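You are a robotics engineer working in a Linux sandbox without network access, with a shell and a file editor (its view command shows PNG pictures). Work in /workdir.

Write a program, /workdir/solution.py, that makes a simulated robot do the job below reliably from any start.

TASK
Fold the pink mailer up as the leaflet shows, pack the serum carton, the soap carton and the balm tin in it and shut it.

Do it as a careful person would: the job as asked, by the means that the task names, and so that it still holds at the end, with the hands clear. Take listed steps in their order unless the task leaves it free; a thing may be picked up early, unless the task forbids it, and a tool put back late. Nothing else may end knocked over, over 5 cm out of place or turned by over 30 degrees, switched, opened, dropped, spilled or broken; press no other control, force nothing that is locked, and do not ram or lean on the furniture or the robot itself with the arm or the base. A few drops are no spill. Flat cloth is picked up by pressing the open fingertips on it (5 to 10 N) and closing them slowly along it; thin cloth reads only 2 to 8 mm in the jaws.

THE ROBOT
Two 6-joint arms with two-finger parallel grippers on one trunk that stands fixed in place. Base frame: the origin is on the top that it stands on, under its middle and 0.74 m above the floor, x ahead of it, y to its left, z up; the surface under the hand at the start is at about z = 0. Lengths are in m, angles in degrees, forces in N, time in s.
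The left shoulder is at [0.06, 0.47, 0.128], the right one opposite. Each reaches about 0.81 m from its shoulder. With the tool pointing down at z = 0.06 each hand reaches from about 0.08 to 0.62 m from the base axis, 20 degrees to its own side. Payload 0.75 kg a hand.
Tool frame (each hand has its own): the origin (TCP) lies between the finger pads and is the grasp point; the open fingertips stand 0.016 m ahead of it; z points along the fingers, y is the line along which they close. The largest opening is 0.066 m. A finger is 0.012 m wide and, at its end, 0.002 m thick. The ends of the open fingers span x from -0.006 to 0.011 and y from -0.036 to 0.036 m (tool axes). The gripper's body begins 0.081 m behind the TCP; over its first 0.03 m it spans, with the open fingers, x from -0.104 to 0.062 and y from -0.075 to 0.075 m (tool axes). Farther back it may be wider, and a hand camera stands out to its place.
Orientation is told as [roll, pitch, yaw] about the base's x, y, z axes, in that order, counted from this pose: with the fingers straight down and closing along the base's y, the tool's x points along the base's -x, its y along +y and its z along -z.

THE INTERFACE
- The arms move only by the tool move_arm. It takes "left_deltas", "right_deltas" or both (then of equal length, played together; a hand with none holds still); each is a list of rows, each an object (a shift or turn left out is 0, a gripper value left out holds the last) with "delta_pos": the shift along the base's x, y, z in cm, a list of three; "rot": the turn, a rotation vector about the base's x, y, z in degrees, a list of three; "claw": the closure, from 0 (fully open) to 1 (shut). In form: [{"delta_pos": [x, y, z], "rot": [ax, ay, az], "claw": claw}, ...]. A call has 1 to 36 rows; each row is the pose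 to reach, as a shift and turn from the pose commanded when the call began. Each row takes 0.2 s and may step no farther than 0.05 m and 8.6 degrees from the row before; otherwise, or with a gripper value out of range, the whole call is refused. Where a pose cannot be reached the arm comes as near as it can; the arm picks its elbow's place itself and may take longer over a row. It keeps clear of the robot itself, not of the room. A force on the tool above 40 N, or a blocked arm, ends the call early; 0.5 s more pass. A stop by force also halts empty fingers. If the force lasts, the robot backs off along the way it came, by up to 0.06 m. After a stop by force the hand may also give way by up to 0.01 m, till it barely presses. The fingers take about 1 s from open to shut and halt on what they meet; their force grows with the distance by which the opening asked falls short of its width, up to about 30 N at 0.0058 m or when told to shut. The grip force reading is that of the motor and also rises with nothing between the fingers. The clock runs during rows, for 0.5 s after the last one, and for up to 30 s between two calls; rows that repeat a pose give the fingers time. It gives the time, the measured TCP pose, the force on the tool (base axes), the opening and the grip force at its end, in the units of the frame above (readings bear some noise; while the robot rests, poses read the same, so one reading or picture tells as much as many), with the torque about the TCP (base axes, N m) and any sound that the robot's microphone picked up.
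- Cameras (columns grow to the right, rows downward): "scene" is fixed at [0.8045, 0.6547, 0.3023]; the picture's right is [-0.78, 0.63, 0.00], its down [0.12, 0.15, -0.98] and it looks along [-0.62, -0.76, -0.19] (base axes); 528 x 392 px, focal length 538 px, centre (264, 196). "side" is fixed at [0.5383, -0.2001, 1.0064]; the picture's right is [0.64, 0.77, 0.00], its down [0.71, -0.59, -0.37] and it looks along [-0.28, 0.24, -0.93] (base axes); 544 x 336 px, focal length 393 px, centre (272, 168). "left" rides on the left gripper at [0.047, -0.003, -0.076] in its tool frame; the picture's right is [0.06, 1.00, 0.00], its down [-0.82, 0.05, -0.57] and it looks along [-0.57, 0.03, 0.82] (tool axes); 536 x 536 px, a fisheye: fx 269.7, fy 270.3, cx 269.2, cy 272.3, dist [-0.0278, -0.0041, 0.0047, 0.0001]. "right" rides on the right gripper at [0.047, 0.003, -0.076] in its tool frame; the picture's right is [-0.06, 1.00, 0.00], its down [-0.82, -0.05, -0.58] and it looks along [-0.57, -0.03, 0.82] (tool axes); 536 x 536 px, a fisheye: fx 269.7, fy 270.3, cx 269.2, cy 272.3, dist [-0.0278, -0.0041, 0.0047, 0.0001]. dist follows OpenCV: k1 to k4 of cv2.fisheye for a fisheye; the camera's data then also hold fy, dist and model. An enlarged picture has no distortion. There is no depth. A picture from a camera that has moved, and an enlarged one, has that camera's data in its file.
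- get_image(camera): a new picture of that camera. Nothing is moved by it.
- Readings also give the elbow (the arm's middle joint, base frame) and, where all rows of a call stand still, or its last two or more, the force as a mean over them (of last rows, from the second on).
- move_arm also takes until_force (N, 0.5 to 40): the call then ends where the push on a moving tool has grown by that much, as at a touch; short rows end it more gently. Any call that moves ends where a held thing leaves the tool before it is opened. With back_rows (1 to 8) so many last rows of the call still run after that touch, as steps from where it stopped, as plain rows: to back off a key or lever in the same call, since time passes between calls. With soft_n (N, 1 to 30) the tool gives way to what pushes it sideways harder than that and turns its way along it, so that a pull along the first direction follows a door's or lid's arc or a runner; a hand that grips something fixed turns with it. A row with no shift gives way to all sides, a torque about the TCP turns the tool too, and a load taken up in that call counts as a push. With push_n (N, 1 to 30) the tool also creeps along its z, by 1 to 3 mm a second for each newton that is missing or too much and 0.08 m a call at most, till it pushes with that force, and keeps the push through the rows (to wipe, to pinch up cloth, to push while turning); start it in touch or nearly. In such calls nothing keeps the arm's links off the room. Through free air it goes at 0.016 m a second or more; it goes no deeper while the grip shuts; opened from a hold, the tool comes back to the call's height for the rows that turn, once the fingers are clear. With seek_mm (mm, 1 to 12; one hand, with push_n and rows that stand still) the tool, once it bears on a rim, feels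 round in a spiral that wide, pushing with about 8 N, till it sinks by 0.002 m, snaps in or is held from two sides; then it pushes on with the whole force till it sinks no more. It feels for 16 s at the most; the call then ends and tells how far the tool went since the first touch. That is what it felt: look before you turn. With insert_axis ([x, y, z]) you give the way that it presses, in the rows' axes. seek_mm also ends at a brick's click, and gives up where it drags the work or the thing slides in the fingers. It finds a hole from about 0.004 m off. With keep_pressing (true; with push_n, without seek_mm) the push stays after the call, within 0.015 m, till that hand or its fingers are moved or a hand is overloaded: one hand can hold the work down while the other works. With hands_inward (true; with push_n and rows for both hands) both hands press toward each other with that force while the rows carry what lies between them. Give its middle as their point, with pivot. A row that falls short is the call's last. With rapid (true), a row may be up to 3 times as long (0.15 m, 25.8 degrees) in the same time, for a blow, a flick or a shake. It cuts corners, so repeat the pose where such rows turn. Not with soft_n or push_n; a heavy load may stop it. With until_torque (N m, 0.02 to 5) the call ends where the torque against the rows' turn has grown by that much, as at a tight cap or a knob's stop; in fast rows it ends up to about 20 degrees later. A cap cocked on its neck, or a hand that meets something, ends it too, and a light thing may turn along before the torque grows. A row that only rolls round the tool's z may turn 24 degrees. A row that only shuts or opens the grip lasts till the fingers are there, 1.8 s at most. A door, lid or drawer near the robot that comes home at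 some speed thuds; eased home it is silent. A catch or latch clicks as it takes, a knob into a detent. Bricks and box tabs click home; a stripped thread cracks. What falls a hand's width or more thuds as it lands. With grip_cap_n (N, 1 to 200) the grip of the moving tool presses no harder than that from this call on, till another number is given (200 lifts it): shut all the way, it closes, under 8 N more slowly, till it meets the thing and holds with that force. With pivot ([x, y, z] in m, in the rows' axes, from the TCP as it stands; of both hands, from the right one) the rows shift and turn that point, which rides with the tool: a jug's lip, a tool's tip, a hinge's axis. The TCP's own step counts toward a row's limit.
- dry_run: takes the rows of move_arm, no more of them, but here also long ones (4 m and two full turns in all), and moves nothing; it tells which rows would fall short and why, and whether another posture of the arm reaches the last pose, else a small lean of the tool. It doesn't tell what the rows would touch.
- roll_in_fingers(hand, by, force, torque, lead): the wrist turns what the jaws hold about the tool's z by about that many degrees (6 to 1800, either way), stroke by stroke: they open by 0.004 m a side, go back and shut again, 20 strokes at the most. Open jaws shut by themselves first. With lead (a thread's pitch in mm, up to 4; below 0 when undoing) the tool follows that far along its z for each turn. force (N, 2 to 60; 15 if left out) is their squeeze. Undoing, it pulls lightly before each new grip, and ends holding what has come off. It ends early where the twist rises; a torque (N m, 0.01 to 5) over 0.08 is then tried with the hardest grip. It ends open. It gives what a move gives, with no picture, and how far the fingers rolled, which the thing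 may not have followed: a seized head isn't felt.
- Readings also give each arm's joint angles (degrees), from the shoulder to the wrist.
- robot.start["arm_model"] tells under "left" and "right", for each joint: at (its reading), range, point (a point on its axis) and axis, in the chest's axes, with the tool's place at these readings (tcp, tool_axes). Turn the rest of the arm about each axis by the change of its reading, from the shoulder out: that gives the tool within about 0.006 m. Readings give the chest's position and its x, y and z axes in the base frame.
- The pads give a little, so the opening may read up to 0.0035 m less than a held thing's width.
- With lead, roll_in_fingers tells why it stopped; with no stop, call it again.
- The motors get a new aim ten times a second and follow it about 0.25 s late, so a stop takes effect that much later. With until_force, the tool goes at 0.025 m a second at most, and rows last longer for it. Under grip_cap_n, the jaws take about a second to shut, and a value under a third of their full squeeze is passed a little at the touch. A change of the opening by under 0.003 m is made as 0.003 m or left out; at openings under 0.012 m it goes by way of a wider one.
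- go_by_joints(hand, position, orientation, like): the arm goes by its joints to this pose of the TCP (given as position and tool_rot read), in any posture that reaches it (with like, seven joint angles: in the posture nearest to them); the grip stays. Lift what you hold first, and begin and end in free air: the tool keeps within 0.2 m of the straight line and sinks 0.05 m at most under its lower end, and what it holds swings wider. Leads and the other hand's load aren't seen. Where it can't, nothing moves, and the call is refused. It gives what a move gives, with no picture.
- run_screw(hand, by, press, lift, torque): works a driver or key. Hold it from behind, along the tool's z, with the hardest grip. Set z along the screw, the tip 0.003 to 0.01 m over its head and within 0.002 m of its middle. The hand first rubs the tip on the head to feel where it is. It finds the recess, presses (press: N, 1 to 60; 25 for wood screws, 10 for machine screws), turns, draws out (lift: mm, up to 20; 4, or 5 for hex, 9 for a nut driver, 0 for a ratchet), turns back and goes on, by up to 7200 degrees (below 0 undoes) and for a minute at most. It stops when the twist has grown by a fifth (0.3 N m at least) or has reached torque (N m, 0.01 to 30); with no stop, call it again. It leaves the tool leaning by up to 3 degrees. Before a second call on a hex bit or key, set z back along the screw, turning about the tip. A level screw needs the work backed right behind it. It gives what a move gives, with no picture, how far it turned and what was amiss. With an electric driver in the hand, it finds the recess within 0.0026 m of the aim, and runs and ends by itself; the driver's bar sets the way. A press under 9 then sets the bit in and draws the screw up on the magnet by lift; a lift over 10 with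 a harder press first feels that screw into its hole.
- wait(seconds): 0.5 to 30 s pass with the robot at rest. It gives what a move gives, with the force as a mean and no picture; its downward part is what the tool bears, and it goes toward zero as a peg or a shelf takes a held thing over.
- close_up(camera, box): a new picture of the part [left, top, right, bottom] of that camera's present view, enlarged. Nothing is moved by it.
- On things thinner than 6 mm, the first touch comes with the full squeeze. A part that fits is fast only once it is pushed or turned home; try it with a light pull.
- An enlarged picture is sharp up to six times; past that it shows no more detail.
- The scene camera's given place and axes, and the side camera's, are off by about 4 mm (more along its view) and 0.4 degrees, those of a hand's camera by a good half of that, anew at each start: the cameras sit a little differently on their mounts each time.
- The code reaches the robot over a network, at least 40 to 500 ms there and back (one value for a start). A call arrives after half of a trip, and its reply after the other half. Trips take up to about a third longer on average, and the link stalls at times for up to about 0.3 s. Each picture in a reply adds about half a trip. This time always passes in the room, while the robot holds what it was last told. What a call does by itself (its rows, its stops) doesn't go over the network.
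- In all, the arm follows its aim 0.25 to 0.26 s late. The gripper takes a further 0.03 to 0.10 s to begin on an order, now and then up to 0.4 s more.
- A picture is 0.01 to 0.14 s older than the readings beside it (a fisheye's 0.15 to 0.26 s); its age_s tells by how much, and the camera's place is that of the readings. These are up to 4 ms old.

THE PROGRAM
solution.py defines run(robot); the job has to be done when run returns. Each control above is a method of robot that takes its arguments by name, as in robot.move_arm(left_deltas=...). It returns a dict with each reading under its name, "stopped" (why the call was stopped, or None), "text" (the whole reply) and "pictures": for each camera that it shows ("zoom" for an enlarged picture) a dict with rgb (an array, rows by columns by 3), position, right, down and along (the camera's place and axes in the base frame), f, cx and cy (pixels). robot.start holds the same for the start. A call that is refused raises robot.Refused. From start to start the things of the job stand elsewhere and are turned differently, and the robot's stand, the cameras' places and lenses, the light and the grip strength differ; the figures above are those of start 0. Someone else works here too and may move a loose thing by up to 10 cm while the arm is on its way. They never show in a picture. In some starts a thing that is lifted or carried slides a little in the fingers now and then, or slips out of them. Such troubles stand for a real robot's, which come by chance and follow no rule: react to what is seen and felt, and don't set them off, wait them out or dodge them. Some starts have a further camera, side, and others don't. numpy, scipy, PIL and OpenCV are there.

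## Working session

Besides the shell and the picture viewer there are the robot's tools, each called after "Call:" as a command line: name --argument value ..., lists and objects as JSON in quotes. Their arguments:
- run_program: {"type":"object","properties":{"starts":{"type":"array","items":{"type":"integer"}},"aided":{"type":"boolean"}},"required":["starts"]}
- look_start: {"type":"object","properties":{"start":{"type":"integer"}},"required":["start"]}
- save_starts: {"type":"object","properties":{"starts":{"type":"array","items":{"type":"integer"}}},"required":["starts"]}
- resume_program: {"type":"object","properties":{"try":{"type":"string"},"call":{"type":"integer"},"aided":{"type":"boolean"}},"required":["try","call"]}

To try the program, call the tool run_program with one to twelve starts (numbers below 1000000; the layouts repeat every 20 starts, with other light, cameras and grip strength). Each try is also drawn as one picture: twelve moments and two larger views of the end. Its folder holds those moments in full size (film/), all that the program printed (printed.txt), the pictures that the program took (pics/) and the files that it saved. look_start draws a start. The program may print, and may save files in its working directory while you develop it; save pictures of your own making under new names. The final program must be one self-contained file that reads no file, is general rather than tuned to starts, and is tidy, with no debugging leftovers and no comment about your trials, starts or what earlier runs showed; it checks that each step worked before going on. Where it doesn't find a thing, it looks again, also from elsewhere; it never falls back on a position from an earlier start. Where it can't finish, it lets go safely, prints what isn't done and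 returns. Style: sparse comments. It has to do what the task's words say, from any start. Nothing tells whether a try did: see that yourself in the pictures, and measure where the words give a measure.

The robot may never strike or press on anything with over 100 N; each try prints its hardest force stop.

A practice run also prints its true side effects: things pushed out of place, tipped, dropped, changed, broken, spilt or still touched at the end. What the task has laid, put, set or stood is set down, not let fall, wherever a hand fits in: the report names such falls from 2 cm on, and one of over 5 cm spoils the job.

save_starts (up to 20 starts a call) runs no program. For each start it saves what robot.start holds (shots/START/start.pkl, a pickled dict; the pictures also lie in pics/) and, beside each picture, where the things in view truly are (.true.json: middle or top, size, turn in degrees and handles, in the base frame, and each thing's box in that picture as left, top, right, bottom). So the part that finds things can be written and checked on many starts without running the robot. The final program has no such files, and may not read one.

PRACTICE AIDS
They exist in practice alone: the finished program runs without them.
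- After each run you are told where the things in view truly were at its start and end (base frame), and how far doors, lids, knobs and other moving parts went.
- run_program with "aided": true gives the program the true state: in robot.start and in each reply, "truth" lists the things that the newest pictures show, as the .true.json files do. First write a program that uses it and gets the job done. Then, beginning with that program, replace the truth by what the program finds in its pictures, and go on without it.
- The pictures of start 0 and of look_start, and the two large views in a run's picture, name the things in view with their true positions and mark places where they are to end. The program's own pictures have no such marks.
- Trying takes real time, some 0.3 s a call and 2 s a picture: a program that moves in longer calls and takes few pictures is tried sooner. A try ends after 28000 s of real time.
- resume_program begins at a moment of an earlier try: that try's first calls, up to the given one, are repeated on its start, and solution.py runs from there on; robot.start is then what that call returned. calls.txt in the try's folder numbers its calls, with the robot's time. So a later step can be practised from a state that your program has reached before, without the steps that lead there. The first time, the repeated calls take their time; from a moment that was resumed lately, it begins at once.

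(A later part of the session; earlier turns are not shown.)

Call:
run_program --starts '[104,105,106,107,108,109,110,111,112,113,114,119]' --aided false

```text
start 104: the program ran to its end; ended at 954 s after 510 calls; force stops 0; side effects: none; picture: runs/077_start104/film.png
truly, at the start (base frame, m): pink mailer middle [0.277, -0.128, 0.002], turned 93.0 degrees; serum carton middle [0.198, 0.23, 0.024], turned 88.0 degrees; pink mailer inside top [0.273, -0.128, 0.003], turned 93.0 degrees; soap carton middle [0.268, 0.228, 0.02], turned 81.0 degrees; balm tin middle [0.341, 0.213, 0.02], turned 85.0 degrees; pink mailer front wall middle [0.366, -0.122, 0.002], turned to 0.0 degrees (shut 90.0, open 0.0); pink mailer right front ear middle [0.358, -0.001, 0.002], turned to -0.0 degrees (shut 90.0, open 0.0); pink mailer right outer wall middle [0.27, 0.001, 0.002], turned to -0.0 degrees (shut 90.0, open 0.0); pink mailer right wall top middle [0.268, 0.035, 0.002], turned to 0.0 degrees (shut 90.0, open 0.0); pink mailer left front ear middle [0.373, -0.243, 0.002], turned to -0.0 degrees (shut 90.0, open 0.0); pink mailer back wall middle [0.188, -0.133, 0.002], turned to -0.0 degrees (shut 90.0, open 0.0); pink mailer left outer wall middle [0.285, -0.256, 0.002], turned to -0.0 degrees (shut 90.0, open 0.0); pink mailer right inner wall middle [0.266, 0.068, 0.002], turned to 0.0 degrees (shut 90.0, open 0.0); pink mailer right back ear middle [0.182, -0.012, 0.002], turned to 0.0 degrees (shut 90.0, open 0.0); pink mailer left wall top middle [0.287, -0.29, 0.002], turned to 0.0 degrees (shut 90.0, open 0.0); order board middle [0.27, 0.224, 0.005], turned 85.0 degrees
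truly, at the end (base frame, m): pink mailer middle [0.245, -0.015, 0.002], turned 88.0 degrees; serum carton middle [0.241, -0.069, 0.018], turned -4.0 degrees; pink mailer inside top [0.241, -0.015, 0.003], turned 88.0 degrees; soap carton middle [0.222, -0.015, 0.014], turned -2.0 degrees; balm tin middle [0.265, 0.032, 0.014], turned 11.0 degrees; pink mailer left wall top middle [0.241, -0.111, 0.062], turned to 93.7 degrees (shut 90.0, open 0.0); pink mailer right back ear middle [0.216, 0.081, 0.03], turned to 89.5 degrees (shut 90.0, open 0.0); pink mailer left outer wall middle [0.241, -0.114, 0.032], turned to 89.6 degrees (shut 90.0, open 0.0); pink mailer left front ear middle [0.274, -0.112, 0.031], turned to 89.5 degrees (shut 90.0, open 0.0); pink mailer left lid wing middle [0.241, -0.101, 0.038], turned to 92.4 degrees (shut 90.0, open 0.0); pink mailer left inner wall middle [0.241, -0.107, 0.032], turned to 85.6 degrees (shut 90.0, open 0.0); pink mailer right wall top middle [0.248, 0.08, 0.063], turned to 84.9 degrees (shut 90.0, open 0.0); pink mailer left back ear middle [0.209, -0.109, 0.03], turned to 89.5 degrees (shut 90.0, open 0.0); pink mailer right outer wall middle [0.248, 0.083, 0.032], turned to 89.6 degrees (shut 90.0, open 0.0); pink mailer right inner wall middle [0.248, 0.076, 0.033], turned to 94.4 degrees (shut 90.0, open 0.0); pink mailer right lid wing middle [0.247, 0.07, 0.038], turned to 92.6 degrees (shut 90.0, open 0.0)
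truly, parts that move: pink mailer front wall turns from 90 (shut) to 0 (open) degrees: 0 at the start, 0 to 161.2 on the way, 89.2 at the end; pink mailer right front ear turns from 90 (shut) to 0 (open) degrees: -0 at the start, -78.9 to 172 on the way, 89.5 at the end; pink mailer right outer wall turns from 90 (shut) to 0 (open) degrees: -0 at the start, -0.1 to 90.4 on the way, 89.6 at the end; pink mailer right wall top turns from 90 (shut) to 0 (open) degrees: 0 at the start, 0 to 94.3 on the way, 84.9 at the end; pink mailer left front ear turns from 90 (shut) to 0 (open) degrees: -0 at the start, -78.9 to 172 on the way, 89.5 at the end; pink mailer back wall turns from 90 (shut) to 0 (open) degrees: -0 at the start, -0 to 92.3 on the way, 91.2 at the end; pink mailer left outer wall turns from 90 (shut) to 0 (open) degrees: -0 at the start, -0.1 to 90.6 on the way, 89.6 at the end; pink mailer right inner wall turns from 90 (shut) to 0 (open) degrees: 0 at the start, 0 to 109.7 on the way, 94.4 at the end
The mailer is folded, packed and shut.

start 105: the program ran to its end; ended at 851 s after 492 calls; force stops 0; side effects: none; picture: runs/077_start105/film.png
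truly, at the start (base frame, m): pink mailer middle [0.256, -0.114, 0.002], turned 75.0 degrees; serum carton middle [0.193, 0.21, 0.024], turned 97.0 degrees; pink mailer inside top [0.252, -0.113, 0.003], turned 75.0 degrees; soap carton middle [0.263, 0.218, 0.02], turned 90.0 degrees; balm tin middle [0.337, 0.215, 0.02], turned 94.0 degrees; pink mailer front wall middle [0.342, -0.137, 0.002], turned to 0.0 degrees (shut 90.0, open 0.0); pink mailer right front ear middle [0.372, -0.02, 0.002], turned to -0.0 degrees (shut 90.0, open 0.0); pink mailer right outer wall middle [0.289, 0.011, 0.002], turned to -0.0 degrees (shut 90.0, open 0.0); pink mailer right wall top middle [0.298, 0.043, 0.002], turned to 0.0 degrees (shut 90.0, open 0.0); pink mailer left front ear middle [0.309, -0.254, 0.002], turned to -0.0 degrees (shut 90.0, open 0.0); pink mailer back wall middle [0.169, -0.09, 0.002], turned to -0.0 degrees (shut 90.0, open 0.0); pink mailer left outer wall middle [0.222, -0.238, 0.002], turned to -0.0 degrees (shut 90.0, open 0.0); pink mailer right inner wall middle [0.307, 0.076, 0.002], turned to 0.0 degrees (shut 90.0, open 0.0); pink mailer right back ear middle [0.202, 0.026, 0.002], turned to 0.0 degrees (shut 90.0, open 0.0); pink mailer left wall top middle [0.213, -0.271, 0.002], turned to 0.0 degrees (shut 90.0, open 0.0); pink mailer left back ear middle [0.139, -0.208, 0.002], turned to 0.0 degrees (shut 90.0, open 0.0)
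truly, at the end (base frame, m): pink mailer middle [0.242, -0.01, 0.002], turned 87.0 degrees; serum carton middle [0.235, -0.069, 0.018], turned -3.0 degrees; pink mailer inside top [0.238, -0.01, 0.003], turned 87.0 degrees; soap carton middle [0.22, -0.016, 0.014], turned -2.0 degrees; balm tin middle [0.264, 0.03, 0.014], turned 20.0 degrees; pink mailer left wall top middle [0.237, -0.106, 0.062], turned to 93.6 degrees (shut 90.0, open 0.0); pink mailer right back ear middle [0.214, 0.086, 0.03], turned to 89.5 degrees (shut 90.0, open 0.0); pink mailer right wall top middle [0.246, 0.085, 0.062], turned to 93.5 degrees (shut 90.0, open 0.0); pink mailer left front ear middle [0.271, -0.107, 0.031], turned to 89.5 degrees (shut 90.0, open 0.0); pink mailer left outer wall middle [0.237, -0.109, 0.032], turned to 89.6 degrees (shut 90.0, open 0.0); pink mailer left lid wing middle [0.238, -0.097, 0.038], turned to 92.1 degrees (shut 90.0, open 0.0); pink mailer left inner wall middle [0.238, -0.102, 0.032], turned to 85.7 degrees (shut 90.0, open 0.0); pink mailer right outer wall middle [0.247, 0.088, 0.032], turned to 89.6 degrees (shut 90.0, open 0.0); pink mailer right inner wall middle [0.246, 0.081, 0.032], turned to 85.8 degrees (shut 90.0, open 0.0); pink mailer right lid wing middle [0.246, 0.076, 0.038], turned to 92.1 degrees (shut 90.0, open 0.0); pink mailer left back ear middle [0.205, -0.104, 0.03], turned to 89.5 degrees (shut 90.0, open 0.0)
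truly, parts that move: pink mailer front wall turns from 90 (shut) to 0 (open) degrees: 0 at the start, 0 to 161.3 on the way, 89.1 at the end; pink mailer right front ear turns from 90 (shut) to 0 (open) degrees: -0 at the start, -78.8 to 172 on the way, 89.5 at the end; pink mailer right outer wall turns from 90 (shut) to 0 (open) degrees: -0 at the start, -0.1 to 90.6 on the way, 89.6 at the end; pink mailer right wall top turns from 90 (shut) to 0 (open) degrees: 0 at the start, 0 to 98.2 on the way, 93.5 at the end; pink mailer left front ear turns from 90 (shut) to 0 (open) degrees: -0 at the start, -78.8 to 172 on the way, 89.5 at the end; pink mailer back wall turns from 90 (shut) to 0 (open) degrees: -0 at the start, -0 to 91.7 on the way, 91.2 at the end; pink mailer left outer wall turns from 90 (shut) to 0 (open) degrees: -0 at the start, -0.2 to 90.4 on the way, 89.6 at the end; pink mailer right inner wall turns from 90 (shut) to 0 (open) degrees: 0 at the start, 0 to 99.5 on the way, 85.8 at the end
The mailer is folded, packed and shut.

start 106: the program ran to its end; ended at 860 s after 511 calls; force stops 0; side effects: none; picture: runs/077_start106/film.png
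truly, at the start (base frame, m): pink mailer middle [0.29, -0.096, 0.002], turned 80.0 degrees; serum carton middle [0.2, 0.242, 0.024], turned 76.0 degrees; pink mailer inside top [0.287, -0.095, 0.003], turned 80.0 degrees; soap carton middle [0.268, 0.225, 0.02], turned 69.0 degrees; balm tin middle [0.336, 0.196, 0.02], turned 73.0 degrees; pink mailer right front ear middle [0.399, 0.007, 0.002], turned to -0.0 degrees (shut 90.0, open 0.0); pink mailer front wall middle [0.378, -0.112, 0.002], turned to 0.0 degrees (shut 90.0, open 0.0); pink mailer right outer wall middle [0.314, 0.031, 0.002], turned to -0.0 degrees (shut 90.0, open 0.0); pink mailer right wall top middle [0.32, 0.064, 0.002], turned to 0.0 degrees (shut 90.0, open 0.0); pink mailer right inner wall middle [0.326, 0.097, 0.002], turned to 0.0 degrees (shut 90.0, open 0.0); pink mailer right back ear middle [0.226, 0.039, 0.002], turned to 0.0 degrees (shut 90.0, open 0.0); pink mailer back wall middle [0.202, -0.08, 0.002], turned to -0.0 degrees (shut 90.0, open 0.0); pink mailer left front ear middle [0.355, -0.231, 0.002], turned to -0.0 degrees (shut 90.0, open 0.0); pink mailer left outer wall middle [0.267, -0.223, 0.002], turned to -0.0 degrees (shut 90.0, open 0.0); order board middle [0.269, 0.221, 0.005], turned 73.0 degrees; pink mailer left back ear middle [0.182, -0.199, 0.002], turned to 0.0 degrees (shut 90.0, open 0.0)
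truly, at the end (base frame, m): pink mailer middle [0.246, -0.013, 0.002], turned 88.0 degrees; serum carton middle [0.237, -0.071, 0.018], turned -3.0 degrees; pink mailer inside top [0.242, -0.013, 0.003], turned 88.0 degrees; soap carton middle [0.223, -0.021, 0.014], turned -2.0 degrees; balm tin middle [0.27, 0.029, 0.014], turned 1.0 degrees; pink mailer left wall top middle [0.243, -0.108, 0.062], turned to 93.5 degrees (shut 90.0, open 0.0); pink mailer right wall top middle [0.249, 0.082, 0.063], turned to 83.3 degrees (shut 90.0, open 0.0); pink mailer left front ear middle [0.276, -0.109, 0.031], turned to 89.5 degrees (shut 90.0, open 0.0); pink mailer left outer wall middle [0.243, -0.112, 0.032], turned to 89.6 degrees (shut 90.0, open 0.0); pink mailer left lid wing middle [0.243, -0.099, 0.038], turned to 92.1 degrees (shut 90.0, open 0.0); pink mailer left inner wall middle [0.243, -0.105, 0.032], turned to 85.8 degrees (shut 90.0, open 0.0); pink mailer right outer wall middle [0.249, 0.085, 0.032], turned to 89.6 degrees (shut 90.0, open 0.0); pink mailer left back ear middle [0.211, -0.107, 0.03], turned to 89.5 degrees (shut 90.0, open 0.0); pink mailer right inner wall middle [0.249, 0.078, 0.033], turned to 96.0 degrees (shut 90.0, open 0.0); pink mailer right lid wing middle [0.248, 0.073, 0.038], turned to 92.4 degrees (shut 90.0, open 0.0); order board middle [0.269, 0.221, 0.005], turned 73.0 degrees
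truly, parts that move: pink mailer right front ear turns from 90 (shut) to 0 (open) degrees: -0 at the start, -78.4 to 172 on the way, 89.5 at the end; pink mailer front wall turns from 90 (shut) to 0 (open) degrees: 0 at the start, 0 to 161.1 on the way, 89.2 at the end; pink mailer right outer wall turns from 90 (shut) to 0 (open) degrees: -0 at the start, -0.1 to 90.5 on the way, 89.6 at the end; pink mailer right wall top turns from 90 (shut) to 0 (open) degrees: 0 at the start, 0 to 94 on the way, 83.3 at the end; pink mailer right inner wall turns from 90 (shut) to 0 (open) degrees: 0 at the start, 0 to 109.7 on the way, 96 at the end; pink mailer right back ear turns from 90 (shut) to 0 (open) degrees: 0 at the start, 0 to 172 on the way, 89.5 at the end; pink mailer back wall turns from 90 (shut) to 0 (open) degrees: -0 at the start, -0 to 92.3 on the way, 91.2 at the end; pink mailer left front ear turns from 90 (shut) to 0 (open) degrees: -0 at the start, -78.4 to 172 on the way, 89.5 at the end
The mailer is folded, packed and shut.

start 107: the program ran to its end; ended at 1018 s after 493 calls; force stops 0; side effects: none; picture: runs/077_start107/film.png
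truly, at the start (base frame, m): pink mailer middle [0.25, -0.119, 0.002], turned 95.0 degrees; serum carton middle [0.215, 0.195, 0.024], turned 114.0 degrees; pink mailer inside top [0.246, -0.119, 0.003], turned 95.0 degrees; soap carton middle [0.279, 0.224, 0.02], turned 107.0 degrees; balm tin middle [0.35, 0.244, 0.02], turned 111.0 degrees; pink mailer front wall middle [0.339, -0.111, 0.002], turned to 0.0 degrees (shut 90.0, open 0.0); pink mailer right front ear middle [0.327, 0.009, 0.002], turned to -0.0 degrees (shut 90.0, open 0.0); pink mailer right outer wall middle [0.239, 0.009, 0.002], turned to -0.0 degrees (shut 90.0, open 0.0); pink mailer left front ear middle [0.349, -0.232, 0.002], turned to -0.0 degrees (shut 90.0, open 0.0); pink mailer right wall top middle [0.236, 0.043, 0.002], turned to 0.0 degrees (shut 90.0, open 0.0); pink mailer left outer wall middle [0.262, -0.248, 0.002], turned to -0.0 degrees (shut 90.0, open 0.0); pink mailer back wall middle [0.161, -0.127, 0.002], turned to -0.0 degrees (shut 90.0, open 0.0); pink mailer right inner wall middle [0.233, 0.076, 0.002], turned to 0.0 degrees (shut 90.0, open 0.0); order board middle [0.282, 0.222, 0.005], turned 111.0 degrees; pink mailer right back ear middle [0.152, -0.006, 0.002], turned to 0.0 degrees (shut 90.0, open 0.0); pink mailer left wall top middle [0.265, -0.281, 0.002], turned to 0.0 degrees (shut 90.0, open 0.0)
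truly, at the end (base frame, m): pink mailer middle [0.239, -0.013, 0.002], turned 90.0 degrees; serum carton middle [0.236, -0.07, 0.018], turned 0.0 degrees; pink mailer inside top [0.235, -0.013, 0.003], turned 90.0 degrees; soap carton middle [0.217, -0.017, 0.014], turned 2.0 degrees; balm tin middle [0.263, 0.03, 0.014], turned 40.0 degrees; pink mailer left wall top middle [0.238, -0.108, 0.062], turned to 93.5 degrees (shut 90.0, open 0.0); pink mailer right back ear middle [0.207, 0.082, 0.03], turned to 89.5 degrees (shut 90.0, open 0.0); pink mailer right wall top middle [0.239, 0.082, 0.062], turned to 92.8 degrees (shut 90.0, open 0.0); pink mailer left outer wall middle [0.238, -0.112, 0.032], turned to 89.6 degrees (shut 90.0, open 0.0); pink mailer left front ear middle [0.272, -0.108, 0.031], turned to 89.5 degrees (shut 90.0, open 0.0); pink mailer left lid wing middle [0.238, -0.099, 0.038], turned to 92.5 degrees (shut 90.0, open 0.0); pink mailer left inner wall middle [0.238, -0.104, 0.032], turned to 85.8 degrees (shut 90.0, open 0.0); pink mailer right outer wall middle [0.239, 0.086, 0.032], turned to 89.6 degrees (shut 90.0, open 0.0); pink mailer left back ear middle [0.206, -0.108, 0.03], turned to 89.5 degrees (shut 90.0, open 0.0); pink mailer right inner wall middle [0.239, 0.078, 0.032], turned to 86.6 degrees (shut 90.0, open 0.0); pink mailer right lid wing middle [0.239, 0.073, 0.038], turned to 93.2 degrees (shut 90.0, open 0.0)
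truly, parts that move: pink mailer front wall turns from 90 (shut) to 0 (open) degrees: 0 at the start, 0 to 161.2 on the way, 89.2 at the end; pink mailer right front ear turns from 90 (shut) to 0 (open) degrees: -0 at the start, -78.8 to 172 on the way, 89.5 at the end; pink mailer right outer wall turns from 90 (shut) to 0 (open) degrees: -0 at the start, -0.1 to 91.3 on the way, 89.6 at the end; pink mailer left front ear turns from 90 (shut) to 0 (open) degrees: -0 at the start, -78.8 to 172 on the way, 89.5 at the end; pink mailer right wall top turns from 90 (shut) to 0 (open) degrees: 0 at the start, 0 to 99 on the way, 92.8 at the end; pink mailer left outer wall turns from 90 (shut) to 0 (open) degrees: -0 at the start, -0.9 to 90.5 on the way, 89.6 at the end; pink mailer back wall turns from 90 (shut) to 0 (open) degrees: -0 at the start, -0 to 92.3 on the way, 91.2 at the end; pink mailer right inner wall turns from 90 (shut) to 0 (open) degrees: 0 at the start, -0.1 to 99.5 on the way, 86.6 at the end
The mailer is folded, packed and shut.

start 108: the program ran to its end; ended at 1040 s after 513 calls; force stops 0; side effects: none; picture: runs/077_start108/film.png
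truly, at the start (base frame, m): pink mailer middle [0.251, -0.116, 0.002], turned 67.0 degrees; serum carton middle [0.201, 0.237, 0.024], turned 94.0 degrees; pink mailer inside top [0.247, -0.114, 0.003], turned 67.0 degrees; soap carton middle [0.271, 0.243, 0.02], turned 87.0 degrees; balm tin middle [0.345, 0.236, 0.02], turned 91.0 degrees; pink mailer right outer wall middle [0.3, 0.003, 0.002], turned to -0.0 degrees (shut 90.0, open 0.0); pink mailer right front ear middle [0.379, -0.038, 0.002], turned to -0.0 degrees (shut 90.0, open 0.0); pink mailer right wall top middle [0.313, 0.035, 0.002], turned to 0.0 degrees (shut 90.0, open 0.0); pink mailer front wall middle [0.333, -0.15, 0.002], turned to 0.0 degrees (shut 90.0, open 0.0); pink mailer right back ear middle [0.216, 0.03, 0.002], turned to 0.0 degrees (shut 90.0, open 0.0); pink mailer back wall middle [0.168, -0.081, 0.002], turned to -0.0 degrees (shut 90.0, open 0.0); pink mailer right inner wall middle [0.326, 0.065, 0.002], turned to 0.0 degrees (shut 90.0, open 0.0); order board middle [0.273, 0.239, 0.005], turned 91.0 degrees; pink mailer right lid wing middle [0.128, 0.054, 0.002], turned to 0.0 degrees (shut 90.0, open 0.0); pink mailer left outer wall middle [0.201, -0.235, 0.002], turned to -0.0 degrees (shut 90.0, open 0.0); pink mailer lid middle [0.087, -0.048, 0.002], turned to -0.0 degrees (shut 90.0, open 0.0)
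truly, at the end (base frame, m): pink mailer middle [0.244, -0.015, 0.002], turned 88.0 degrees; serum carton middle [0.236, -0.072, 0.018], turned -3.0 degrees; soap carton middle [0.221, -0.018, 0.014], turned -2.0 degrees; balm tin middle [0.265, 0.028, 0.014], turned 18.0 degrees; pink mailer left wall top middle [0.24, -0.11, 0.062], turned to 93.7 degrees (shut 90.0, open 0.0); pink mailer right back ear middle [0.215, 0.081, 0.03], turned to 89.5 degrees (shut 90.0, open 0.0); pink mailer left outer wall middle [0.24, -0.114, 0.032], turned to 89.6 degrees (shut 90.0, open 0.0); pink mailer left front ear middle [0.273, -0.111, 0.031], turned to 89.5 degrees (shut 90.0, open 0.0); pink mailer right wall top middle [0.248, 0.08, 0.062], turned to 92.6 degrees (shut 90.0, open 0.0); pink mailer left lid wing middle [0.24, -0.101, 0.038], turned to 93.1 degrees (shut 90.0, open 0.0); pink mailer left inner wall middle [0.24, -0.106, 0.032], turned to 85.6 degrees (shut 90.0, open 0.0); pink mailer right outer wall middle [0.248, 0.083, 0.032], turned to 89.6 degrees (shut 90.0, open 0.0); pink mailer left back ear middle [0.208, -0.109, 0.03], turned to 89.5 degrees (shut 90.0, open 0.0); pink mailer right inner wall middle [0.247, 0.076, 0.032], turned to 86.7 degrees (shut 90.0, open 0.0); pink mailer right lid wing middle [0.247, 0.071, 0.038], turned to 93.0 degrees (shut 90.0, open 0.0); order board middle [0.273, 0.239, 0.005], turned 91.0 degrees
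truly, parts that move: pink mailer right outer wall turns from 90 (shut) to 0 (open) degrees: -0 at the start, -0.1 to 90.4 on the way, 89.6 at the end; pink mailer right front ear turns from 90 (shut) to 0 (open) degrees: -0 at the start, -78.1 to 172 on the way, 89.5 at the end; pink mailer right wall top turns from 90 (shut) to 0 (open) degrees: 0 at the start, 0 to 98.2 on the way, 92.6 at the end; pink mailer front wall turns from 90 (shut) to 0 (open) degrees: 0 at the start, 0 to 161 on the way, 89.2 at the end; pink mailer right back ear turns from 90 (shut) to 0 (open) degrees: 0 at the start, 0 to 172 on the way, 89.5 at the end; pink mailer back wall turns from 90 (shut) to 0 (open) degrees: -0 at the start, -0 to 92.3 on the way, 91.2 at the end; pink mailer right inner wall turns from 90 (shut) to 0 (open) degrees: 0 at the start, -0.1 to 100.1 on the way, 86.7 at the end; pink mailer right lid wing turns from 90 (shut) to 0 (open) degrees: 0 at the start, 0 to 172 on the way, 93 at the end
The mailer is folded, packed and shut.

start 109: the program ran to its end; ended at 1128 s after 539 calls; force stops 0; side effects: none; picture: runs/077_start109/film.png
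truly, at the start (base frame, m): pink mailer middle [0.249, -0.12, 0.002], turned 103.0 degrees; serum carton middle [0.197, 0.23, 0.024], turned 92.0 degrees; pink mailer inside top [0.245, -0.12, 0.003], turned 103.0 degrees; soap carton middle [0.267, 0.233, 0.02], turned 85.0 degrees; balm tin middle [0.341, 0.223, 0.02], turned 89.0 degrees; pink mailer front wall middle [0.336, -0.099, 0.002], turned to 0.0 degrees (shut 90.0, open 0.0); pink mailer right front ear middle [0.308, 0.018, 0.002], turned to -0.0 degrees (shut 90.0, open 0.0); pink mailer left front ear middle [0.362, -0.218, 0.002], turned to -0.0 degrees (shut 90.0, open 0.0); order board middle [0.269, 0.229, 0.005], turned 89.0 degrees; pink mailer right outer wall middle [0.22, 0.006, 0.002], turned to -0.0 degrees (shut 90.0, open 0.0); pink mailer left outer wall middle [0.278, -0.245, 0.002], turned to -0.0 degrees (shut 90.0, open 0.0); pink mailer back wall middle [0.162, -0.14, 0.002], turned to -0.0 degrees (shut 90.0, open 0.0); pink mailer right wall top middle [0.213, 0.039, 0.002], turned to 0.0 degrees (shut 90.0, open 0.0); pink mailer left wall top middle [0.286, -0.278, 0.002], turned to 0.0 degrees (shut 90.0, open 0.0); pink mailer right inner wall middle [0.205, 0.072, 0.002], turned to 0.0 degrees (shut 90.0, open 0.0); pink mailer right back ear middle [0.136, -0.021, 0.002], turned to 0.0 degrees (shut 90.0, open 0.0)
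truly, at the end (base frame, m): pink mailer middle [0.245, -0.012, 0.002], turned 88.0 degrees; serum carton middle [0.238, -0.066, 0.018], turned -3.0 degrees; pink mailer inside top [0.241, -0.012, 0.003], turned 88.0 degrees; soap carton middle [0.222, -0.014, 0.014], turned -2.0 degrees; balm tin middle [0.267, 0.032, 0.014], turned 9.0 degrees; pink mailer left wall top middle [0.242, -0.107, 0.062], turned to 93.4 degrees (shut 90.0, open 0.0); pink mailer right back ear middle [0.216, 0.084, 0.03], turned to 89.5 degrees (shut 90.0, open 0.0); pink mailer left outer wall middle [0.242, -0.11, 0.032], turned to 89.6 degrees (shut 90.0, open 0.0); pink mailer left front ear middle [0.275, -0.108, 0.031], turned to 89.5 degrees (shut 90.0, open 0.0); pink mailer right wall top middle [0.248, 0.083, 0.062], turned to 92.1 degrees (shut 90.0, open 0.0); pink mailer left lid wing middle [0.242, -0.097, 0.038], turned to 94.0 degrees (shut 90.0, open 0.0); pink mailer left inner wall middle [0.242, -0.103, 0.032], turned to 85.9 degrees (shut 90.0, open 0.0); pink mailer left back ear middle [0.21, -0.106, 0.03], turned to 89.5 degrees (shut 90.0, open 0.0); pink mailer right outer wall middle [0.248, 0.087, 0.032], turned to 89.6 degrees (shut 90.0, open 0.0); pink mailer right inner wall middle [0.248, 0.08, 0.032], turned to 87.2 degrees (shut 90.0, open 0.0); pink mailer right lid wing middle [0.248, 0.074, 0.038], turned to 93.9 degrees (shut 90.0, open 0.0)
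truly, parts that move: pink mailer front wall turns from 90 (shut) to 0 (open) degrees: 0 at the start, 0 to 161.2 on the way, 89.1 at the end; pink mailer right front ear turns from 90 (shut) to 0 (open) degrees: -0 at the start, -78.7 to 172 on the way, 89.5 at the end; pink mailer left front ear turns from 90 (shut) to 0 (open) degrees: -0 at the start, -78.7 to 172 on the way, 89.5 at the end; pink mailer right outer wall turns from 90 (shut) to 0 (open) degrees: -0 at the start, -0.1 to 90.6 on the way, 89.6 at the end; pink mailer left outer wall turns from 90 (shut) to 0 (open) degrees: -0 at the start, -0.1 to 90.4 on the way, 89.6 at the end; pink mailer back wall turns from 90 (shut) to 0 (open) degrees: -0 at the start, -0 to 92.3 on the way, 91.2 at the end; pink mailer right wall top turns from 90 (shut) to 0 (open) degrees: 0 at the start, -0.6 to 96 on the way, 92.1 at the end; pink mailer left wall top turns from 90 (shut) to 0 (open) degrees: 0 at the start, 0 to 96 on the way, 93.4 at the end
The mailer is folded, packed and shut.

start 110: the program ran to its end; ended at 860 s after 515 calls; force stops 0; side effects: none; picture: runs/077_start110/film.png
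truly, at the start (base frame, m): pink mailer middle [0.253, -0.12, 0.002], turned 67.0 degrees; serum carton middle [0.202, 0.244, 0.024], turned 92.0 degrees; pink mailer inside top [0.249, -0.119, 0.003], turned 67.0 degrees; soap carton middle [0.272, 0.246, 0.02], turned 85.0 degrees; balm tin middle [0.346, 0.237, 0.02], turned 89.0 degrees; pink mailer right outer wall middle [0.304, -0.002, 0.002], turned to -0.0 degrees (shut 90.0, open 0.0); pink mailer right wall top middle [0.317, 0.03, 0.002], turned to 0.0 degrees (shut 90.0, open 0.0); pink mailer right back ear middle [0.22, 0.026, 0.002], turned to 0.0 degrees (shut 90.0, open 0.0); pink mailer right front ear middle [0.382, -0.043, 0.002], turned to -0.0 degrees (shut 90.0, open 0.0); pink mailer right inner wall middle [0.33, 0.06, 0.002], turned to 0.0 degrees (shut 90.0, open 0.0); pink mailer back wall middle [0.171, -0.085, 0.002], turned to -0.0 degrees (shut 90.0, open 0.0); pink mailer front wall middle [0.335, -0.155, 0.002], turned to 0.0 degrees (shut 90.0, open 0.0); pink mailer right lid wing middle [0.132, 0.05, 0.002], turned to 0.0 degrees (shut 90.0, open 0.0); pink mailer lid middle [0.09, -0.051, 0.002], turned to -0.0 degrees (shut 90.0, open 0.0); order board middle [0.274, 0.242, 0.005], turned 89.0 degrees; pink mailer left outer wall middle [0.203, -0.239, 0.002], turned to -0.0 degrees (shut 90.0, open 0.0)
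truly, at the end (base frame, m): pink mailer middle [0.245, -0.018, 0.002], turned 87.0 degrees; serum carton middle [0.238, -0.074, 0.018], turned -3.0 degrees; soap carton middle [0.222, -0.023, 0.014], turned -2.0 degrees; balm tin middle [0.266, 0.024, 0.014], turned 16.0 degrees; pink mailer left wall top middle [0.241, -0.113, 0.062], turned to 93.6 degrees (shut 90.0, open 0.0); pink mailer right back ear middle [0.217, 0.079, 0.03], turned to 89.5 degrees (shut 90.0, open 0.0); pink mailer left outer wall middle [0.241, -0.116, 0.032], turned to 89.6 degrees (shut 90.0, open 0.0); pink mailer left front ear middle [0.274, -0.114, 0.031], turned to 89.5 degrees (shut 90.0, open 0.0); pink mailer left lid wing middle [0.241, -0.104, 0.038], turned to 91.9 degrees (shut 90.0, open 0.0); pink mailer left inner wall middle [0.241, -0.109, 0.032], turned to 85.7 degrees (shut 90.0, open 0.0); pink mailer right wall top middle [0.249, 0.077, 0.063], turned to 86.9 degrees (shut 90.0, open 0.0); pink mailer left back ear middle [0.209, -0.111, 0.03], turned to 89.5 degrees (shut 90.0, open 0.0); pink mailer right outer wall middle [0.249, 0.081, 0.032], turned to 89.6 degrees (shut 90.0, open 0.0); pink mailer right inner wall middle [0.249, 0.074, 0.033], turned to 92.4 degrees (shut 90.0, open 0.0); pink mailer right lid wing middle [0.249, 0.069, 0.038], turned to 90.6 degrees (shut 90.0, open 0.0); order board middle [0.274, 0.242, 0.005], turned 89.0 degrees
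truly, parts that move: pink mailer right outer wall turns from 90 (shut) to 0 (open) degrees: -0 at the start, -0.1 to 90.7 on the way, 89.6 at the end; pink mailer right wall top turns from 90 (shut) to 0 (open) degrees: 0 at the start, 0 to 96.9 on the way, 86.9 at the end; pink mailer right back ear turns from 90 (shut) to 0 (open) degrees: 0 at the start, 0 to 172 on the way, 89.5 at the end; pink mailer right front ear turns from 90 (shut) to 0 (open) degrees: -0 at the start, -78.9 to 172 on the way, 89.5 at the end; pink mailer right inner wall turns from 90 (shut) to 0 (open) degrees: 0 at the start, 0 to 109 on the way, 92.4 at the end; pink mailer back wall turns from 90 (shut) to 0 (open) degrees: -0 at the start, -0 to 92.3 on the way, 91.2 at the end; pink mailer front wall turns from 90 (shut) to 0 (open) degrees: 0 at the start, 0 to 161.2 on the way, 89.2 at the end; pink mailer right lid wing turns from 90 (shut) to 0 (open) degrees: 0 at the start, -0.9 to 172 on the way, 90.6 at the end
The mailer is folded, packed and shut.

start 111: the program ran to its end; ended at 920 s after 515 calls; force stops 0; side effects: none; picture: runs/077_start111/film.png
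truly, at the start (base frame, m): pink mailer middle [0.248, -0.105, 0.002], turned 95.0 degrees; serum carton middle [0.207, 0.242, 0.024], turned 75.0 degrees; pink mailer inside top [0.244, -0.106, 0.003], turned 95.0 degrees; soap carton middle [0.275, 0.225, 0.02], turned 68.0 degrees; balm tin middle [0.343, 0.195, 0.02], turned 72.0 degrees; pink mailer front wall middle [0.337, -0.098, 0.002], turned to 0.0 degrees (shut 90.0, open 0.0); pink mailer right front ear middle [0.325, 0.023, 0.002], turned to -0.0 degrees (shut 90.0, open 0.0); pink mailer right outer wall middle [0.237, 0.023, 0.002], turned to -0.0 degrees (shut 90.0, open 0.0); order board middle [0.276, 0.22, 0.005], turned 72.0 degrees; pink mailer left front ear middle [0.346, -0.219, 0.002], turned to -0.0 degrees (shut 90.0, open 0.0); pink mailer right wall top middle [0.234, 0.057, 0.002], turned to 0.0 degrees (shut 90.0, open 0.0); pink mailer right inner wall middle [0.231, 0.09, 0.002], turned to 0.0 degrees (shut 90.0, open 0.0); pink mailer left outer wall middle [0.259, -0.234, 0.002], turned to -0.0 degrees (shut 90.0, open 0.0); pink mailer back wall middle [0.158, -0.113, 0.002], turned to -0.0 degrees (shut 90.0, open 0.0); pink mailer right back ear middle [0.15, 0.008, 0.002], turned to 0.0 degrees (shut 90.0, open 0.0); pink mailer left wall top middle [0.261, -0.268, 0.002], turned to 0.0 degrees (shut 90.0, open 0.0)
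truly, at the end (base frame, m): pink mailer middle [0.25, -0.009, 0.002], turned 88.0 degrees; serum carton middle [0.243, -0.062, 0.018], turned -2.0 degrees; pink mailer inside top [0.246, -0.009, 0.003], turned 88.0 degrees; soap carton middle [0.228, -0.012, 0.014], turned -2.0 degrees; balm tin middle [0.272, 0.032, 0.014], turned -1.0 degrees; pink mailer left wall top middle [0.247, -0.104, 0.062], turned to 93.6 degrees (shut 90.0, open 0.0); pink mailer left outer wall middle [0.246, -0.108, 0.032], turned to 89.6 degrees (shut 90.0, open 0.0); pink mailer left front ear middle [0.28, -0.105, 0.031], turned to 89.5 degrees (shut 90.0, open 0.0); pink mailer left lid wing middle [0.247, -0.095, 0.038], turned to 92.4 degrees (shut 90.0, open 0.0); pink mailer right wall top middle [0.253, 0.086, 0.063], turned to 86.9 degrees (shut 90.0, open 0.0); pink mailer left inner wall middle [0.247, -0.101, 0.032], turned to 85.7 degrees (shut 90.0, open 0.0); pink mailer left back ear middle [0.214, -0.103, 0.03], turned to 89.5 degrees (shut 90.0, open 0.0); pink mailer right outer wall middle [0.253, 0.089, 0.032], turned to 89.6 degrees (shut 90.0, open 0.0); pink mailer right inner wall middle [0.253, 0.082, 0.033], turned to 92.4 degrees (shut 90.0, open 0.0); pink mailer right lid wing middle [0.253, 0.077, 0.038], turned to 92.6 degrees (shut 90.0, open 0.0); order board middle [0.276, 0.22, 0.005], turned 72.0 degrees
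truly, parts that move: pink mailer front wall turns from 90 (shut) to 0 (open) degrees: 0 at the start, 0 to 161.2 on the way, 89.1 at the end; pink mailer right front ear turns from 90 (shut) to 0 (open) degrees: -0 at the start, -78.9 to 172 on the way, 89.5 at the end; pink mailer right outer wall turns from 90 (shut) to 0 (open) degrees: -0 at the start, -0.1 to 91.3 on the way, 89.6 at the end; pink mailer left front ear turns from 90 (shut) to 0 (open) degrees: -0 at the start, -78.9 to 172 on the way, 89.5 at the end; pink mailer right wall top turns from 90 (shut) to 0 (open) degrees: 0 at the start, -0.2 to 99.1 on the way, 86.9 at the end; pink mailer right inner wall turns from 90 (shut) to 0 (open) degrees: 0 at the start, 0 to 110 on the way, 92.4 at the end; pink mailer left outer wall turns from 90 (shut) to 0 (open) degrees: -0 at the start, -0.1 to 90.4 on the way, 89.6 at the end; pink mailer back wall turns from 90 (shut) to 0 (open) degrees: -0 at the start, -0 to 92.3 on the way, 91.2 at the end
The mailer is folded, packed and shut.

start 112: the program ran to its end; ended at 939 s after 508 calls; force stops 0; side effects: none; picture: runs/077_start112/film.png
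truly, at the start (base frame, m): pink mailer middle [0.264, -0.121, 0.002], turned 105.0 degrees; serum carton middle [0.19, 0.219, 0.024], turned 109.0 degrees; pink mailer inside top [0.26, -0.122, 0.003], turned 105.0 degrees; soap carton middle [0.256, 0.242, 0.02], turned 102.0 degrees; balm tin middle [0.33, 0.255, 0.02], turned 106.0 degrees; pink mailer front wall middle [0.35, -0.098, 0.002], turned to 0.0 degrees (shut 90.0, open 0.0); pink mailer right front ear middle [0.317, 0.019, 0.002], turned to -0.0 degrees (shut 90.0, open 0.0); pink mailer right outer wall middle [0.23, 0.003, 0.002], turned to -0.0 degrees (shut 90.0, open 0.0); pink mailer left front ear middle [0.38, -0.215, 0.002], turned to -0.0 degrees (shut 90.0, open 0.0); pink mailer right wall top middle [0.221, 0.036, 0.002], turned to 0.0 degrees (shut 90.0, open 0.0); pink mailer left outer wall middle [0.297, -0.246, 0.002], turned to -0.0 degrees (shut 90.0, open 0.0); pink mailer back wall middle [0.177, -0.145, 0.002], turned to -0.0 degrees (shut 90.0, open 0.0); pink mailer right inner wall middle [0.212, 0.068, 0.002], turned to 0.0 degrees (shut 90.0, open 0.0); order board middle [0.259, 0.239, 0.005], turned 106.0 degrees; pink mailer right back ear middle [0.147, -0.027, 0.002], turned to 0.0 degrees (shut 90.0, open 0.0); pink mailer left wall top middle [0.306, -0.278, 0.002], turned to 0.0 degrees (shut 90.0, open 0.0)
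truly, at the end (base frame, m): pink mailer middle [0.239, -0.011, 0.002], turned 88.0 degrees; serum carton middle [0.234, -0.065, 0.018], turned 0.0 degrees; soap carton middle [0.217, -0.015, 0.014], turned -2.0 degrees; balm tin middle [0.264, 0.032, 0.014], turned 31.0 degrees; pink mailer left wall top middle [0.235, -0.106, 0.062], turned to 93.7 degrees (shut 90.0, open 0.0); pink mailer left outer wall middle [0.235, -0.11, 0.032], turned to 89.6 degrees (shut 90.0, open 0.0); pink mailer left front ear middle [0.268, -0.108, 0.031], turned to 89.5 degrees (shut 90.0, open 0.0); pink mailer left lid wing middle [0.235, -0.097, 0.038], turned to 93.0 degrees (shut 90.0, open 0.0); pink mailer right wall top middle [0.243, 0.084, 0.063], turned to 84.4 degrees (shut 90.0, open 0.0); pink mailer left inner wall middle [0.235, -0.103, 0.032], turned to 85.6 degrees (shut 90.0, open 0.0); pink mailer left back ear middle [0.203, -0.105, 0.03], turned to 89.5 degrees (shut 90.0, open 0.0); pink mailer right outer wall middle [0.243, 0.087, 0.032], turned to 89.6 degrees (shut 90.0, open 0.0); pink mailer right inner wall middle [0.243, 0.08, 0.033], turned to 94.8 degrees (shut 90.0, open 0.0); pink mailer right lid wing middle [0.242, 0.075, 0.038], turned to 92.5 degrees (shut 90.0, open 0.0); order board middle [0.259, 0.239, 0.005], turned 106.0 degrees; pink mailer lid middle [0.239, -0.011, 0.06], turned to 91.1 degrees (shut 90.0, open 0.0)
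truly, parts that move: pink mailer front wall turns from 90 (shut) to 0 (open) degrees: 0 at the start, 0 to 161.2 on the way, 89.1 at the end; pink mailer right front ear turns from 90 (shut) to 0 (open) degrees: -0 at the start, -78.6 to 172 on the way, 89.5 at the end; pink mailer right outer wall turns from 90 (shut) to 0 (open) degrees: -0 at the start, -0.1 to 92.7 on the way, 89.6 at the end; pink mailer left front ear turns from 90 (shut) to 0 (open) degrees: -0 at the start, -78.6 to 172 on the way, 89.5 at the end; pink mailer right wall top turns from 90 (shut) to 0 (open) degrees: 0 at the start, 0 to 94.1 on the way, 84.4 at the end; pink mailer left outer wall turns from 90 (shut) to 0 (open) degrees: -0 at the start, -0.1 to 90.5 on the way, 89.6 at the end; pink mailer back wall turns from 90 (shut) to 0 (open) degrees: -0 at the start, -0 to 92.3 on the way, 91.2 at the end; pink mailer right inner wall turns from 90 (shut) to 0 (open) degrees: 0 at the start, 0 to 108.1 on the way, 94.8 at the end
Starting a step anew, as stopped in row 5 (left hand): the held thing left the tool; the commanded pose is now the measured one
The mailer is folded, packed and shut.

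start 113: the program ran to its end; ended at 888 s after 489 calls; force stops 0; side effects: none; picture: runs/077_start113/film.png
truly, at the start (base frame, m): pink mailer middle [0.25, -0.125, 0.002], turned 84.0 degrees; serum carton middle [0.212, 0.244, 0.024], turned 98.0 degrees; pink mailer inside top [0.246, -0.125, 0.003], turned 84.0 degrees; soap carton middle [0.281, 0.254, 0.02], turned 91.0 degrees; balm tin middle [0.356, 0.252, 0.02], turned 95.0 degrees; pink mailer right front ear middle [0.351, -0.015, 0.002], turned to -0.0 degrees (shut 90.0, open 0.0); pink mailer front wall middle [0.338, -0.135, 0.002], turned to 0.0 degrees (shut 90.0, open 0.0); pink mailer right outer wall middle [0.264, 0.003, 0.002], turned to -0.0 degrees (shut 90.0, open 0.0); pink mailer right wall top middle [0.268, 0.037, 0.002], turned to 0.0 degrees (shut 90.0, open 0.0); pink mailer right inner wall middle [0.271, 0.07, 0.002], turned to 0.0 degrees (shut 90.0, open 0.0); pink mailer right back ear middle [0.175, 0.005, 0.002], turned to 0.0 degrees (shut 90.0, open 0.0); order board middle [0.284, 0.25, 0.005], turned 95.0 degrees; pink mailer back wall middle [0.16, -0.115, 0.002], turned to -0.0 degrees (shut 90.0, open 0.0); pink mailer left front ear middle [0.324, -0.255, 0.002], turned to -0.0 degrees (shut 90.0, open 0.0); pink mailer left outer wall middle [0.235, -0.253, 0.002], turned to -0.0 degrees (shut 90.0, open 0.0); pink mailer right lid wing middle [0.084, 0.004, 0.002], turned to 0.0 degrees (shut 90.0, open 0.0)
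truly, at the end (base frame, m): pink mailer middle [0.241, -0.013, 0.002], turned 87.0 degrees; serum carton middle [0.233, -0.071, 0.018], turned -5.0 degrees; pink mailer inside top [0.237, -0.013, 0.003], turned 87.0 degrees; soap carton middle [0.217, -0.018, 0.014], turned -3.0 degrees; balm tin middle [0.266, 0.028, 0.014], turned 22.0 degrees; pink mailer left wall top middle [0.236, -0.108, 0.062], turned to 93.7 degrees (shut 90.0, open 0.0); pink mailer right back ear middle [0.213, 0.084, 0.03], turned to 89.5 degrees (shut 90.0, open 0.0); pink mailer left outer wall middle [0.236, -0.111, 0.032], turned to 89.6 degrees (shut 90.0, open 0.0); pink mailer right wall top middle [0.245, 0.082, 0.063], turned to 81.7 degrees (shut 90.0, open 0.0); pink mailer left lid wing middle [0.236, -0.099, 0.038], turned to 92.1 degrees (shut 90.0, open 0.0); pink mailer left front ear middle [0.269, -0.11, 0.031], turned to 89.5 degrees (shut 90.0, open 0.0); pink mailer left inner wall middle [0.236, -0.104, 0.032], turned to 85.7 degrees (shut 90.0, open 0.0); pink mailer right outer wall middle [0.245, 0.085, 0.032], turned to 89.6 degrees (shut 90.0, open 0.0); pink mailer left back ear middle [0.204, -0.107, 0.03], turned to 89.5 degrees (shut 90.0, open 0.0); pink mailer right inner wall middle [0.245, 0.078, 0.034], turned to 97.5 degrees (shut 90.0, open 0.0); pink mailer right lid wing middle [0.245, 0.073, 0.038], turned to 92.0 degrees (shut 90.0, open 0.0)
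truly, parts that move: pink mailer right front ear turns from 90 (shut) to 0 (open) degrees: -0 at the start, -78.7 to 172 on the way, 89.5 at the end; pink mailer front wall turns from 90 (shut) to 0 (open) degrees: 0 at the start, 0 to 161.2 on the way, 89.1 at the end; pink mailer right outer wall turns from 90 (shut) to 0 (open) degrees: -0 at the start, -0.1 to 92.7 on the way, 89.6 at the end; pink mailer right wall top turns from 90 (shut) to 0 (open) degrees: 0 at the start, 0 to 90.2 on the way, 81.7 at the end; pink mailer right inner wall turns from 90 (shut) to 0 (open) degrees: 0 at the start, -0.1 to 110.1 on the way, 97.5 at the end; pink mailer right back ear turns from 90 (shut) to 0 (open) degrees: 0 at the start, 0 to 172 on the way, 89.5 at the end; pink mailer back wall turns from 90 (shut) to 0 (open) degrees: -0 at the start, -0 to 92.3 on the way, 91.2 at the end; pink mailer left front ear turns from 90 (shut) to 0 (open) degrees: -0 at the start, -78.7 to 172 on the way, 89.5 at the end
The mailer is folded, packed and shut.

start 114: the program ran to its end; ended at 902 s after 514 calls; force stops 0; side effects: none; picture: runs/077_start114/film.png
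truly, at the start (base frame, m): pink mailer middle [0.264, -0.13, 0.002], turned 71.0 degrees; serum carton middle [0.211, 0.217, 0.024], turned 94.0 degrees; pink mailer inside top [0.26, -0.128, 0.003], turned 71.0 degrees; soap carton middle [0.281, 0.223, 0.02], turned 87.0 degrees; balm tin middle [0.355, 0.216, 0.02], turned 91.0 degrees; pink mailer right front ear middle [0.387, -0.045, 0.002], turned to -0.0 degrees (shut 90.0, open 0.0); pink mailer front wall middle [0.348, -0.159, 0.002], turned to 0.0 degrees (shut 90.0, open 0.0); pink mailer right outer wall middle [0.307, -0.008, 0.002], turned to -0.0 degrees (shut 90.0, open 0.0); pink mailer right wall top middle [0.318, 0.024, 0.002], turned to 0.0 degrees (shut 90.0, open 0.0); pink mailer right inner wall middle [0.329, 0.055, 0.002], turned to 0.0 degrees (shut 90.0, open 0.0); order board middle [0.283, 0.219, 0.005], turned 91.0 degrees; pink mailer right back ear middle [0.221, 0.014, 0.002], turned to 0.0 degrees (shut 90.0, open 0.0); pink mailer back wall middle [0.179, -0.1, 0.002], turned to -0.0 degrees (shut 90.0, open 0.0); pink mailer left front ear middle [0.306, -0.273, 0.002], turned to -0.0 degrees (shut 90.0, open 0.0); pink mailer left outer wall middle [0.221, -0.251, 0.002], turned to -0.0 degrees (shut 90.0, open 0.0); pink mailer right lid wing middle [0.132, 0.033, 0.002], turned to 0.0 degrees (shut 90.0, open 0.0)
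truly, at the end (base frame, m): pink mailer middle [0.25, -0.017, 0.002], turned 86.0 degrees; serum carton middle [0.244, -0.071, 0.018], turned -4.0 degrees; pink mailer inside top [0.246, -0.017, 0.003], turned 86.0 degrees; soap carton middle [0.228, -0.019, 0.014], turned -4.0 degrees; balm tin middle [0.278, 0.025, 0.014], turned 18.0 degrees; pink mailer left wall top middle [0.244, -0.112, 0.062], turned to 93.7 degrees (shut 90.0, open 0.0); pink mailer left outer wall middle [0.244, -0.115, 0.032], turned to 89.6 degrees (shut 90.0, open 0.0); pink mailer left front ear middle [0.277, -0.114, 0.031], turned to 89.5 degrees (shut 90.0, open 0.0); pink mailer left lid wing middle [0.244, -0.103, 0.038], turned to 92.2 degrees (shut 90.0, open 0.0); pink mailer left inner wall middle [0.244, -0.108, 0.032], turned to 85.6 degrees (shut 90.0, open 0.0); pink mailer right wall top middle [0.256, 0.078, 0.062], turned to 93.1 degrees (shut 90.0, open 0.0); pink mailer left back ear middle [0.212, -0.11, 0.03], turned to 89.5 degrees (shut 90.0, open 0.0); pink mailer right outer wall middle [0.256, 0.081, 0.032], turned to 89.6 degrees (shut 90.0, open 0.0); pink mailer right inner wall middle [0.256, 0.074, 0.032], turned to 86.2 degrees (shut 90.0, open 0.0); pink mailer right lid wing middle [0.255, 0.069, 0.038], turned to 92.6 degrees (shut 90.0, open 0.0); order board middle [0.283, 0.219, 0.005], turned 91.0 degrees
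truly, parts that move: pink mailer right front ear turns from 90 (shut) to 0 (open) degrees: -0 at the start, -78.9 to 172 on the way, 89.5 at the end; pink mailer front wall turns from 90 (shut) to 0 (open) degrees: 0 at the start, 0 to 161.3 on the way, 89.2 at the end; pink mailer right outer wall turns from 90 (shut) to 0 (open) degrees: -0 at the start, -0.1 to 90.4 on the way, 89.6 at the end; pink mailer right wall top turns from 90 (shut) to 0 (open) degrees: 0 at the start, -0.1 to 98.5 on the way, 93.1 at the end; pink mailer right inner wall turns from 90 (shut) to 0 (open) degrees: 0 at the start, 0 to 99.6 on the way, 86.2 at the end; pink mailer right back ear turns from 90 (shut) to 0 (open) degrees: 0 at the start, 0 to 172 on the way, 89.5 at the end; pink mailer back wall turns from 90 (shut) to 0 (open) degrees: -0 at the start, -0 to 92.3 on the way, 91.2 at the end; pink mailer left front ear turns from 90 (shut) to 0 (open) degrees: -0 at the start, -78.9 to 172 on the way, 89.5 at the end
The mailer is folded, packed and shut.

start 119: the program ran to its end; ended at 876 s after 508 calls; force stops 0; side effects: none; picture: runs/077_start119/film.png
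truly, at the start (base frame, m): pink mailer middle [0.279, -0.087, 0.002], turned 123.0 degrees; serum carton middle [0.194, 0.22, 0.024], turned 90.0 degrees; pink mailer inside top [0.276, -0.089, 0.003], turned 123.0 degrees; soap carton middle [0.264, 0.22, 0.02], turned 83.0 degrees; balm tin middle [0.338, 0.209, 0.02], turned 87.0 degrees; pink mailer front wall middle [0.353, -0.038, 0.002], turned to 0.0 degrees (shut 90.0, open 0.0); pink mailer left front ear middle [0.419, -0.14, 0.002], turned to -0.0 degrees (shut 90.0, open 0.0); pink mailer left outer wall middle [0.35, -0.195, 0.002], turned to -0.0 degrees (shut 90.0, open 0.0); pink mailer left wall top middle [0.368, -0.223, 0.002], turned to 0.0 degrees (shut 90.0, open 0.0); pink mailer back wall middle [0.204, -0.137, 0.002], turned to -0.0 degrees (shut 90.0, open 0.0); pink mailer right front ear middle [0.286, 0.062, 0.002], turned to -0.0 degrees (shut 90.0, open 0.0); pink mailer left back ear middle [0.272, -0.237, 0.002], turned to 0.0 degrees (shut 90.0, open 0.0); order board middle [0.266, 0.216, 0.005], turned 87.0 degrees; pink mailer left inner wall middle [0.387, -0.251, 0.002], turned to 0.0 degrees (shut 90.0, open 0.0); pink mailer right outer wall middle [0.208, 0.021, 0.002], turned to -0.0 degrees (shut 90.0, open 0.0); pink mailer right wall top middle [0.189, 0.049, 0.002], turned to 0.0 degrees (shut 90.0, open 0.0)
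truly, at the end (base frame, m): pink mailer middle [0.249, -0.019, 0.002], turned 85.0 degrees; serum carton middle [0.242, -0.072, 0.018], turned -7.0 degrees; pink mailer inside top [0.245, -0.018, 0.003], turned 85.0 degrees; soap carton middle [0.229, -0.021, 0.014], turned -5.0 degrees; balm tin middle [0.279, 0.024, 0.014], turned 12.0 degrees; pink mailer left wall top middle [0.242, -0.114, 0.062], turned to 93.6 degrees (shut 90.0, open 0.0); pink mailer right back ear middle [0.225, 0.079, 0.03], turned to 89.5 degrees (shut 90.0, open 0.0); pink mailer left outer wall middle [0.241, -0.117, 0.032], turned to 89.6 degrees (shut 90.0, open 0.0); pink mailer left front ear middle [0.275, -0.116, 0.031], turned to 89.5 degrees (shut 90.0, open 0.0); pink mailer left lid wing middle [0.242, -0.105, 0.038], turned to 92.2 degrees (shut 90.0, open 0.0); pink mailer left inner wall middle [0.242, -0.11, 0.032], turned to 85.8 degrees (shut 90.0, open 0.0); pink mailer right wall top middle [0.257, 0.076, 0.062], turned to 92.3 degrees (shut 90.0, open 0.0); pink mailer left back ear middle [0.21, -0.111, 0.03], turned to 89.5 degrees (shut 90.0, open 0.0); pink mailer right outer wall middle [0.257, 0.08, 0.032], turned to 89.6 degrees (shut 90.0, open 0.0); order board middle [0.266, 0.216, 0.005], turned 87.0 degrees; pink mailer right inner wall middle [0.257, 0.072, 0.032], turned to 87.1 degrees (shut 90.0, open 0.0)
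truly, parts that move: pink mailer front wall turns from 90 (shut) to 0 (open) degrees: 0 at the start, 0 to 161.1 on the way, 89.1 at the end; pink mailer left front ear turns from 90 (shut) to 0 (open) degrees: -0 at the start, -78.4 to 172 on the way, 89.5 at the end; pink mailer left outer wall turns from 90 (shut) to 0 (open) degrees: -0 at the start, -0.1 to 90.5 on the way, 89.6 at the end; pink mailer left wall top turns from 90 (shut) to 0 (open) degrees: 0 at the start, -0.5 to 98.7 on the way, 93.6 at the end; pink mailer back wall turns from 90 (shut) to 0 (open) degrees: -0 at the start, -0 to 92.3 on the way, 91.2 at the end; pink mailer right front ear turns from 90 (shut) to 0 (open) degrees: -0 at the start, -78.4 to 172 on the way, 89.5 at the end; pink mailer left back ear turns from 90 (shut) to 0 (open) degrees: 0 at the start, 0 to 172 on the way, 89.5 at the end; pink mailer left inner wall turns from 90 (shut) to 0 (open) degrees: 0 at the start, 0 to 109.8 on the way, 85.8 at the end
The mailer is folded, packed and shut.
```

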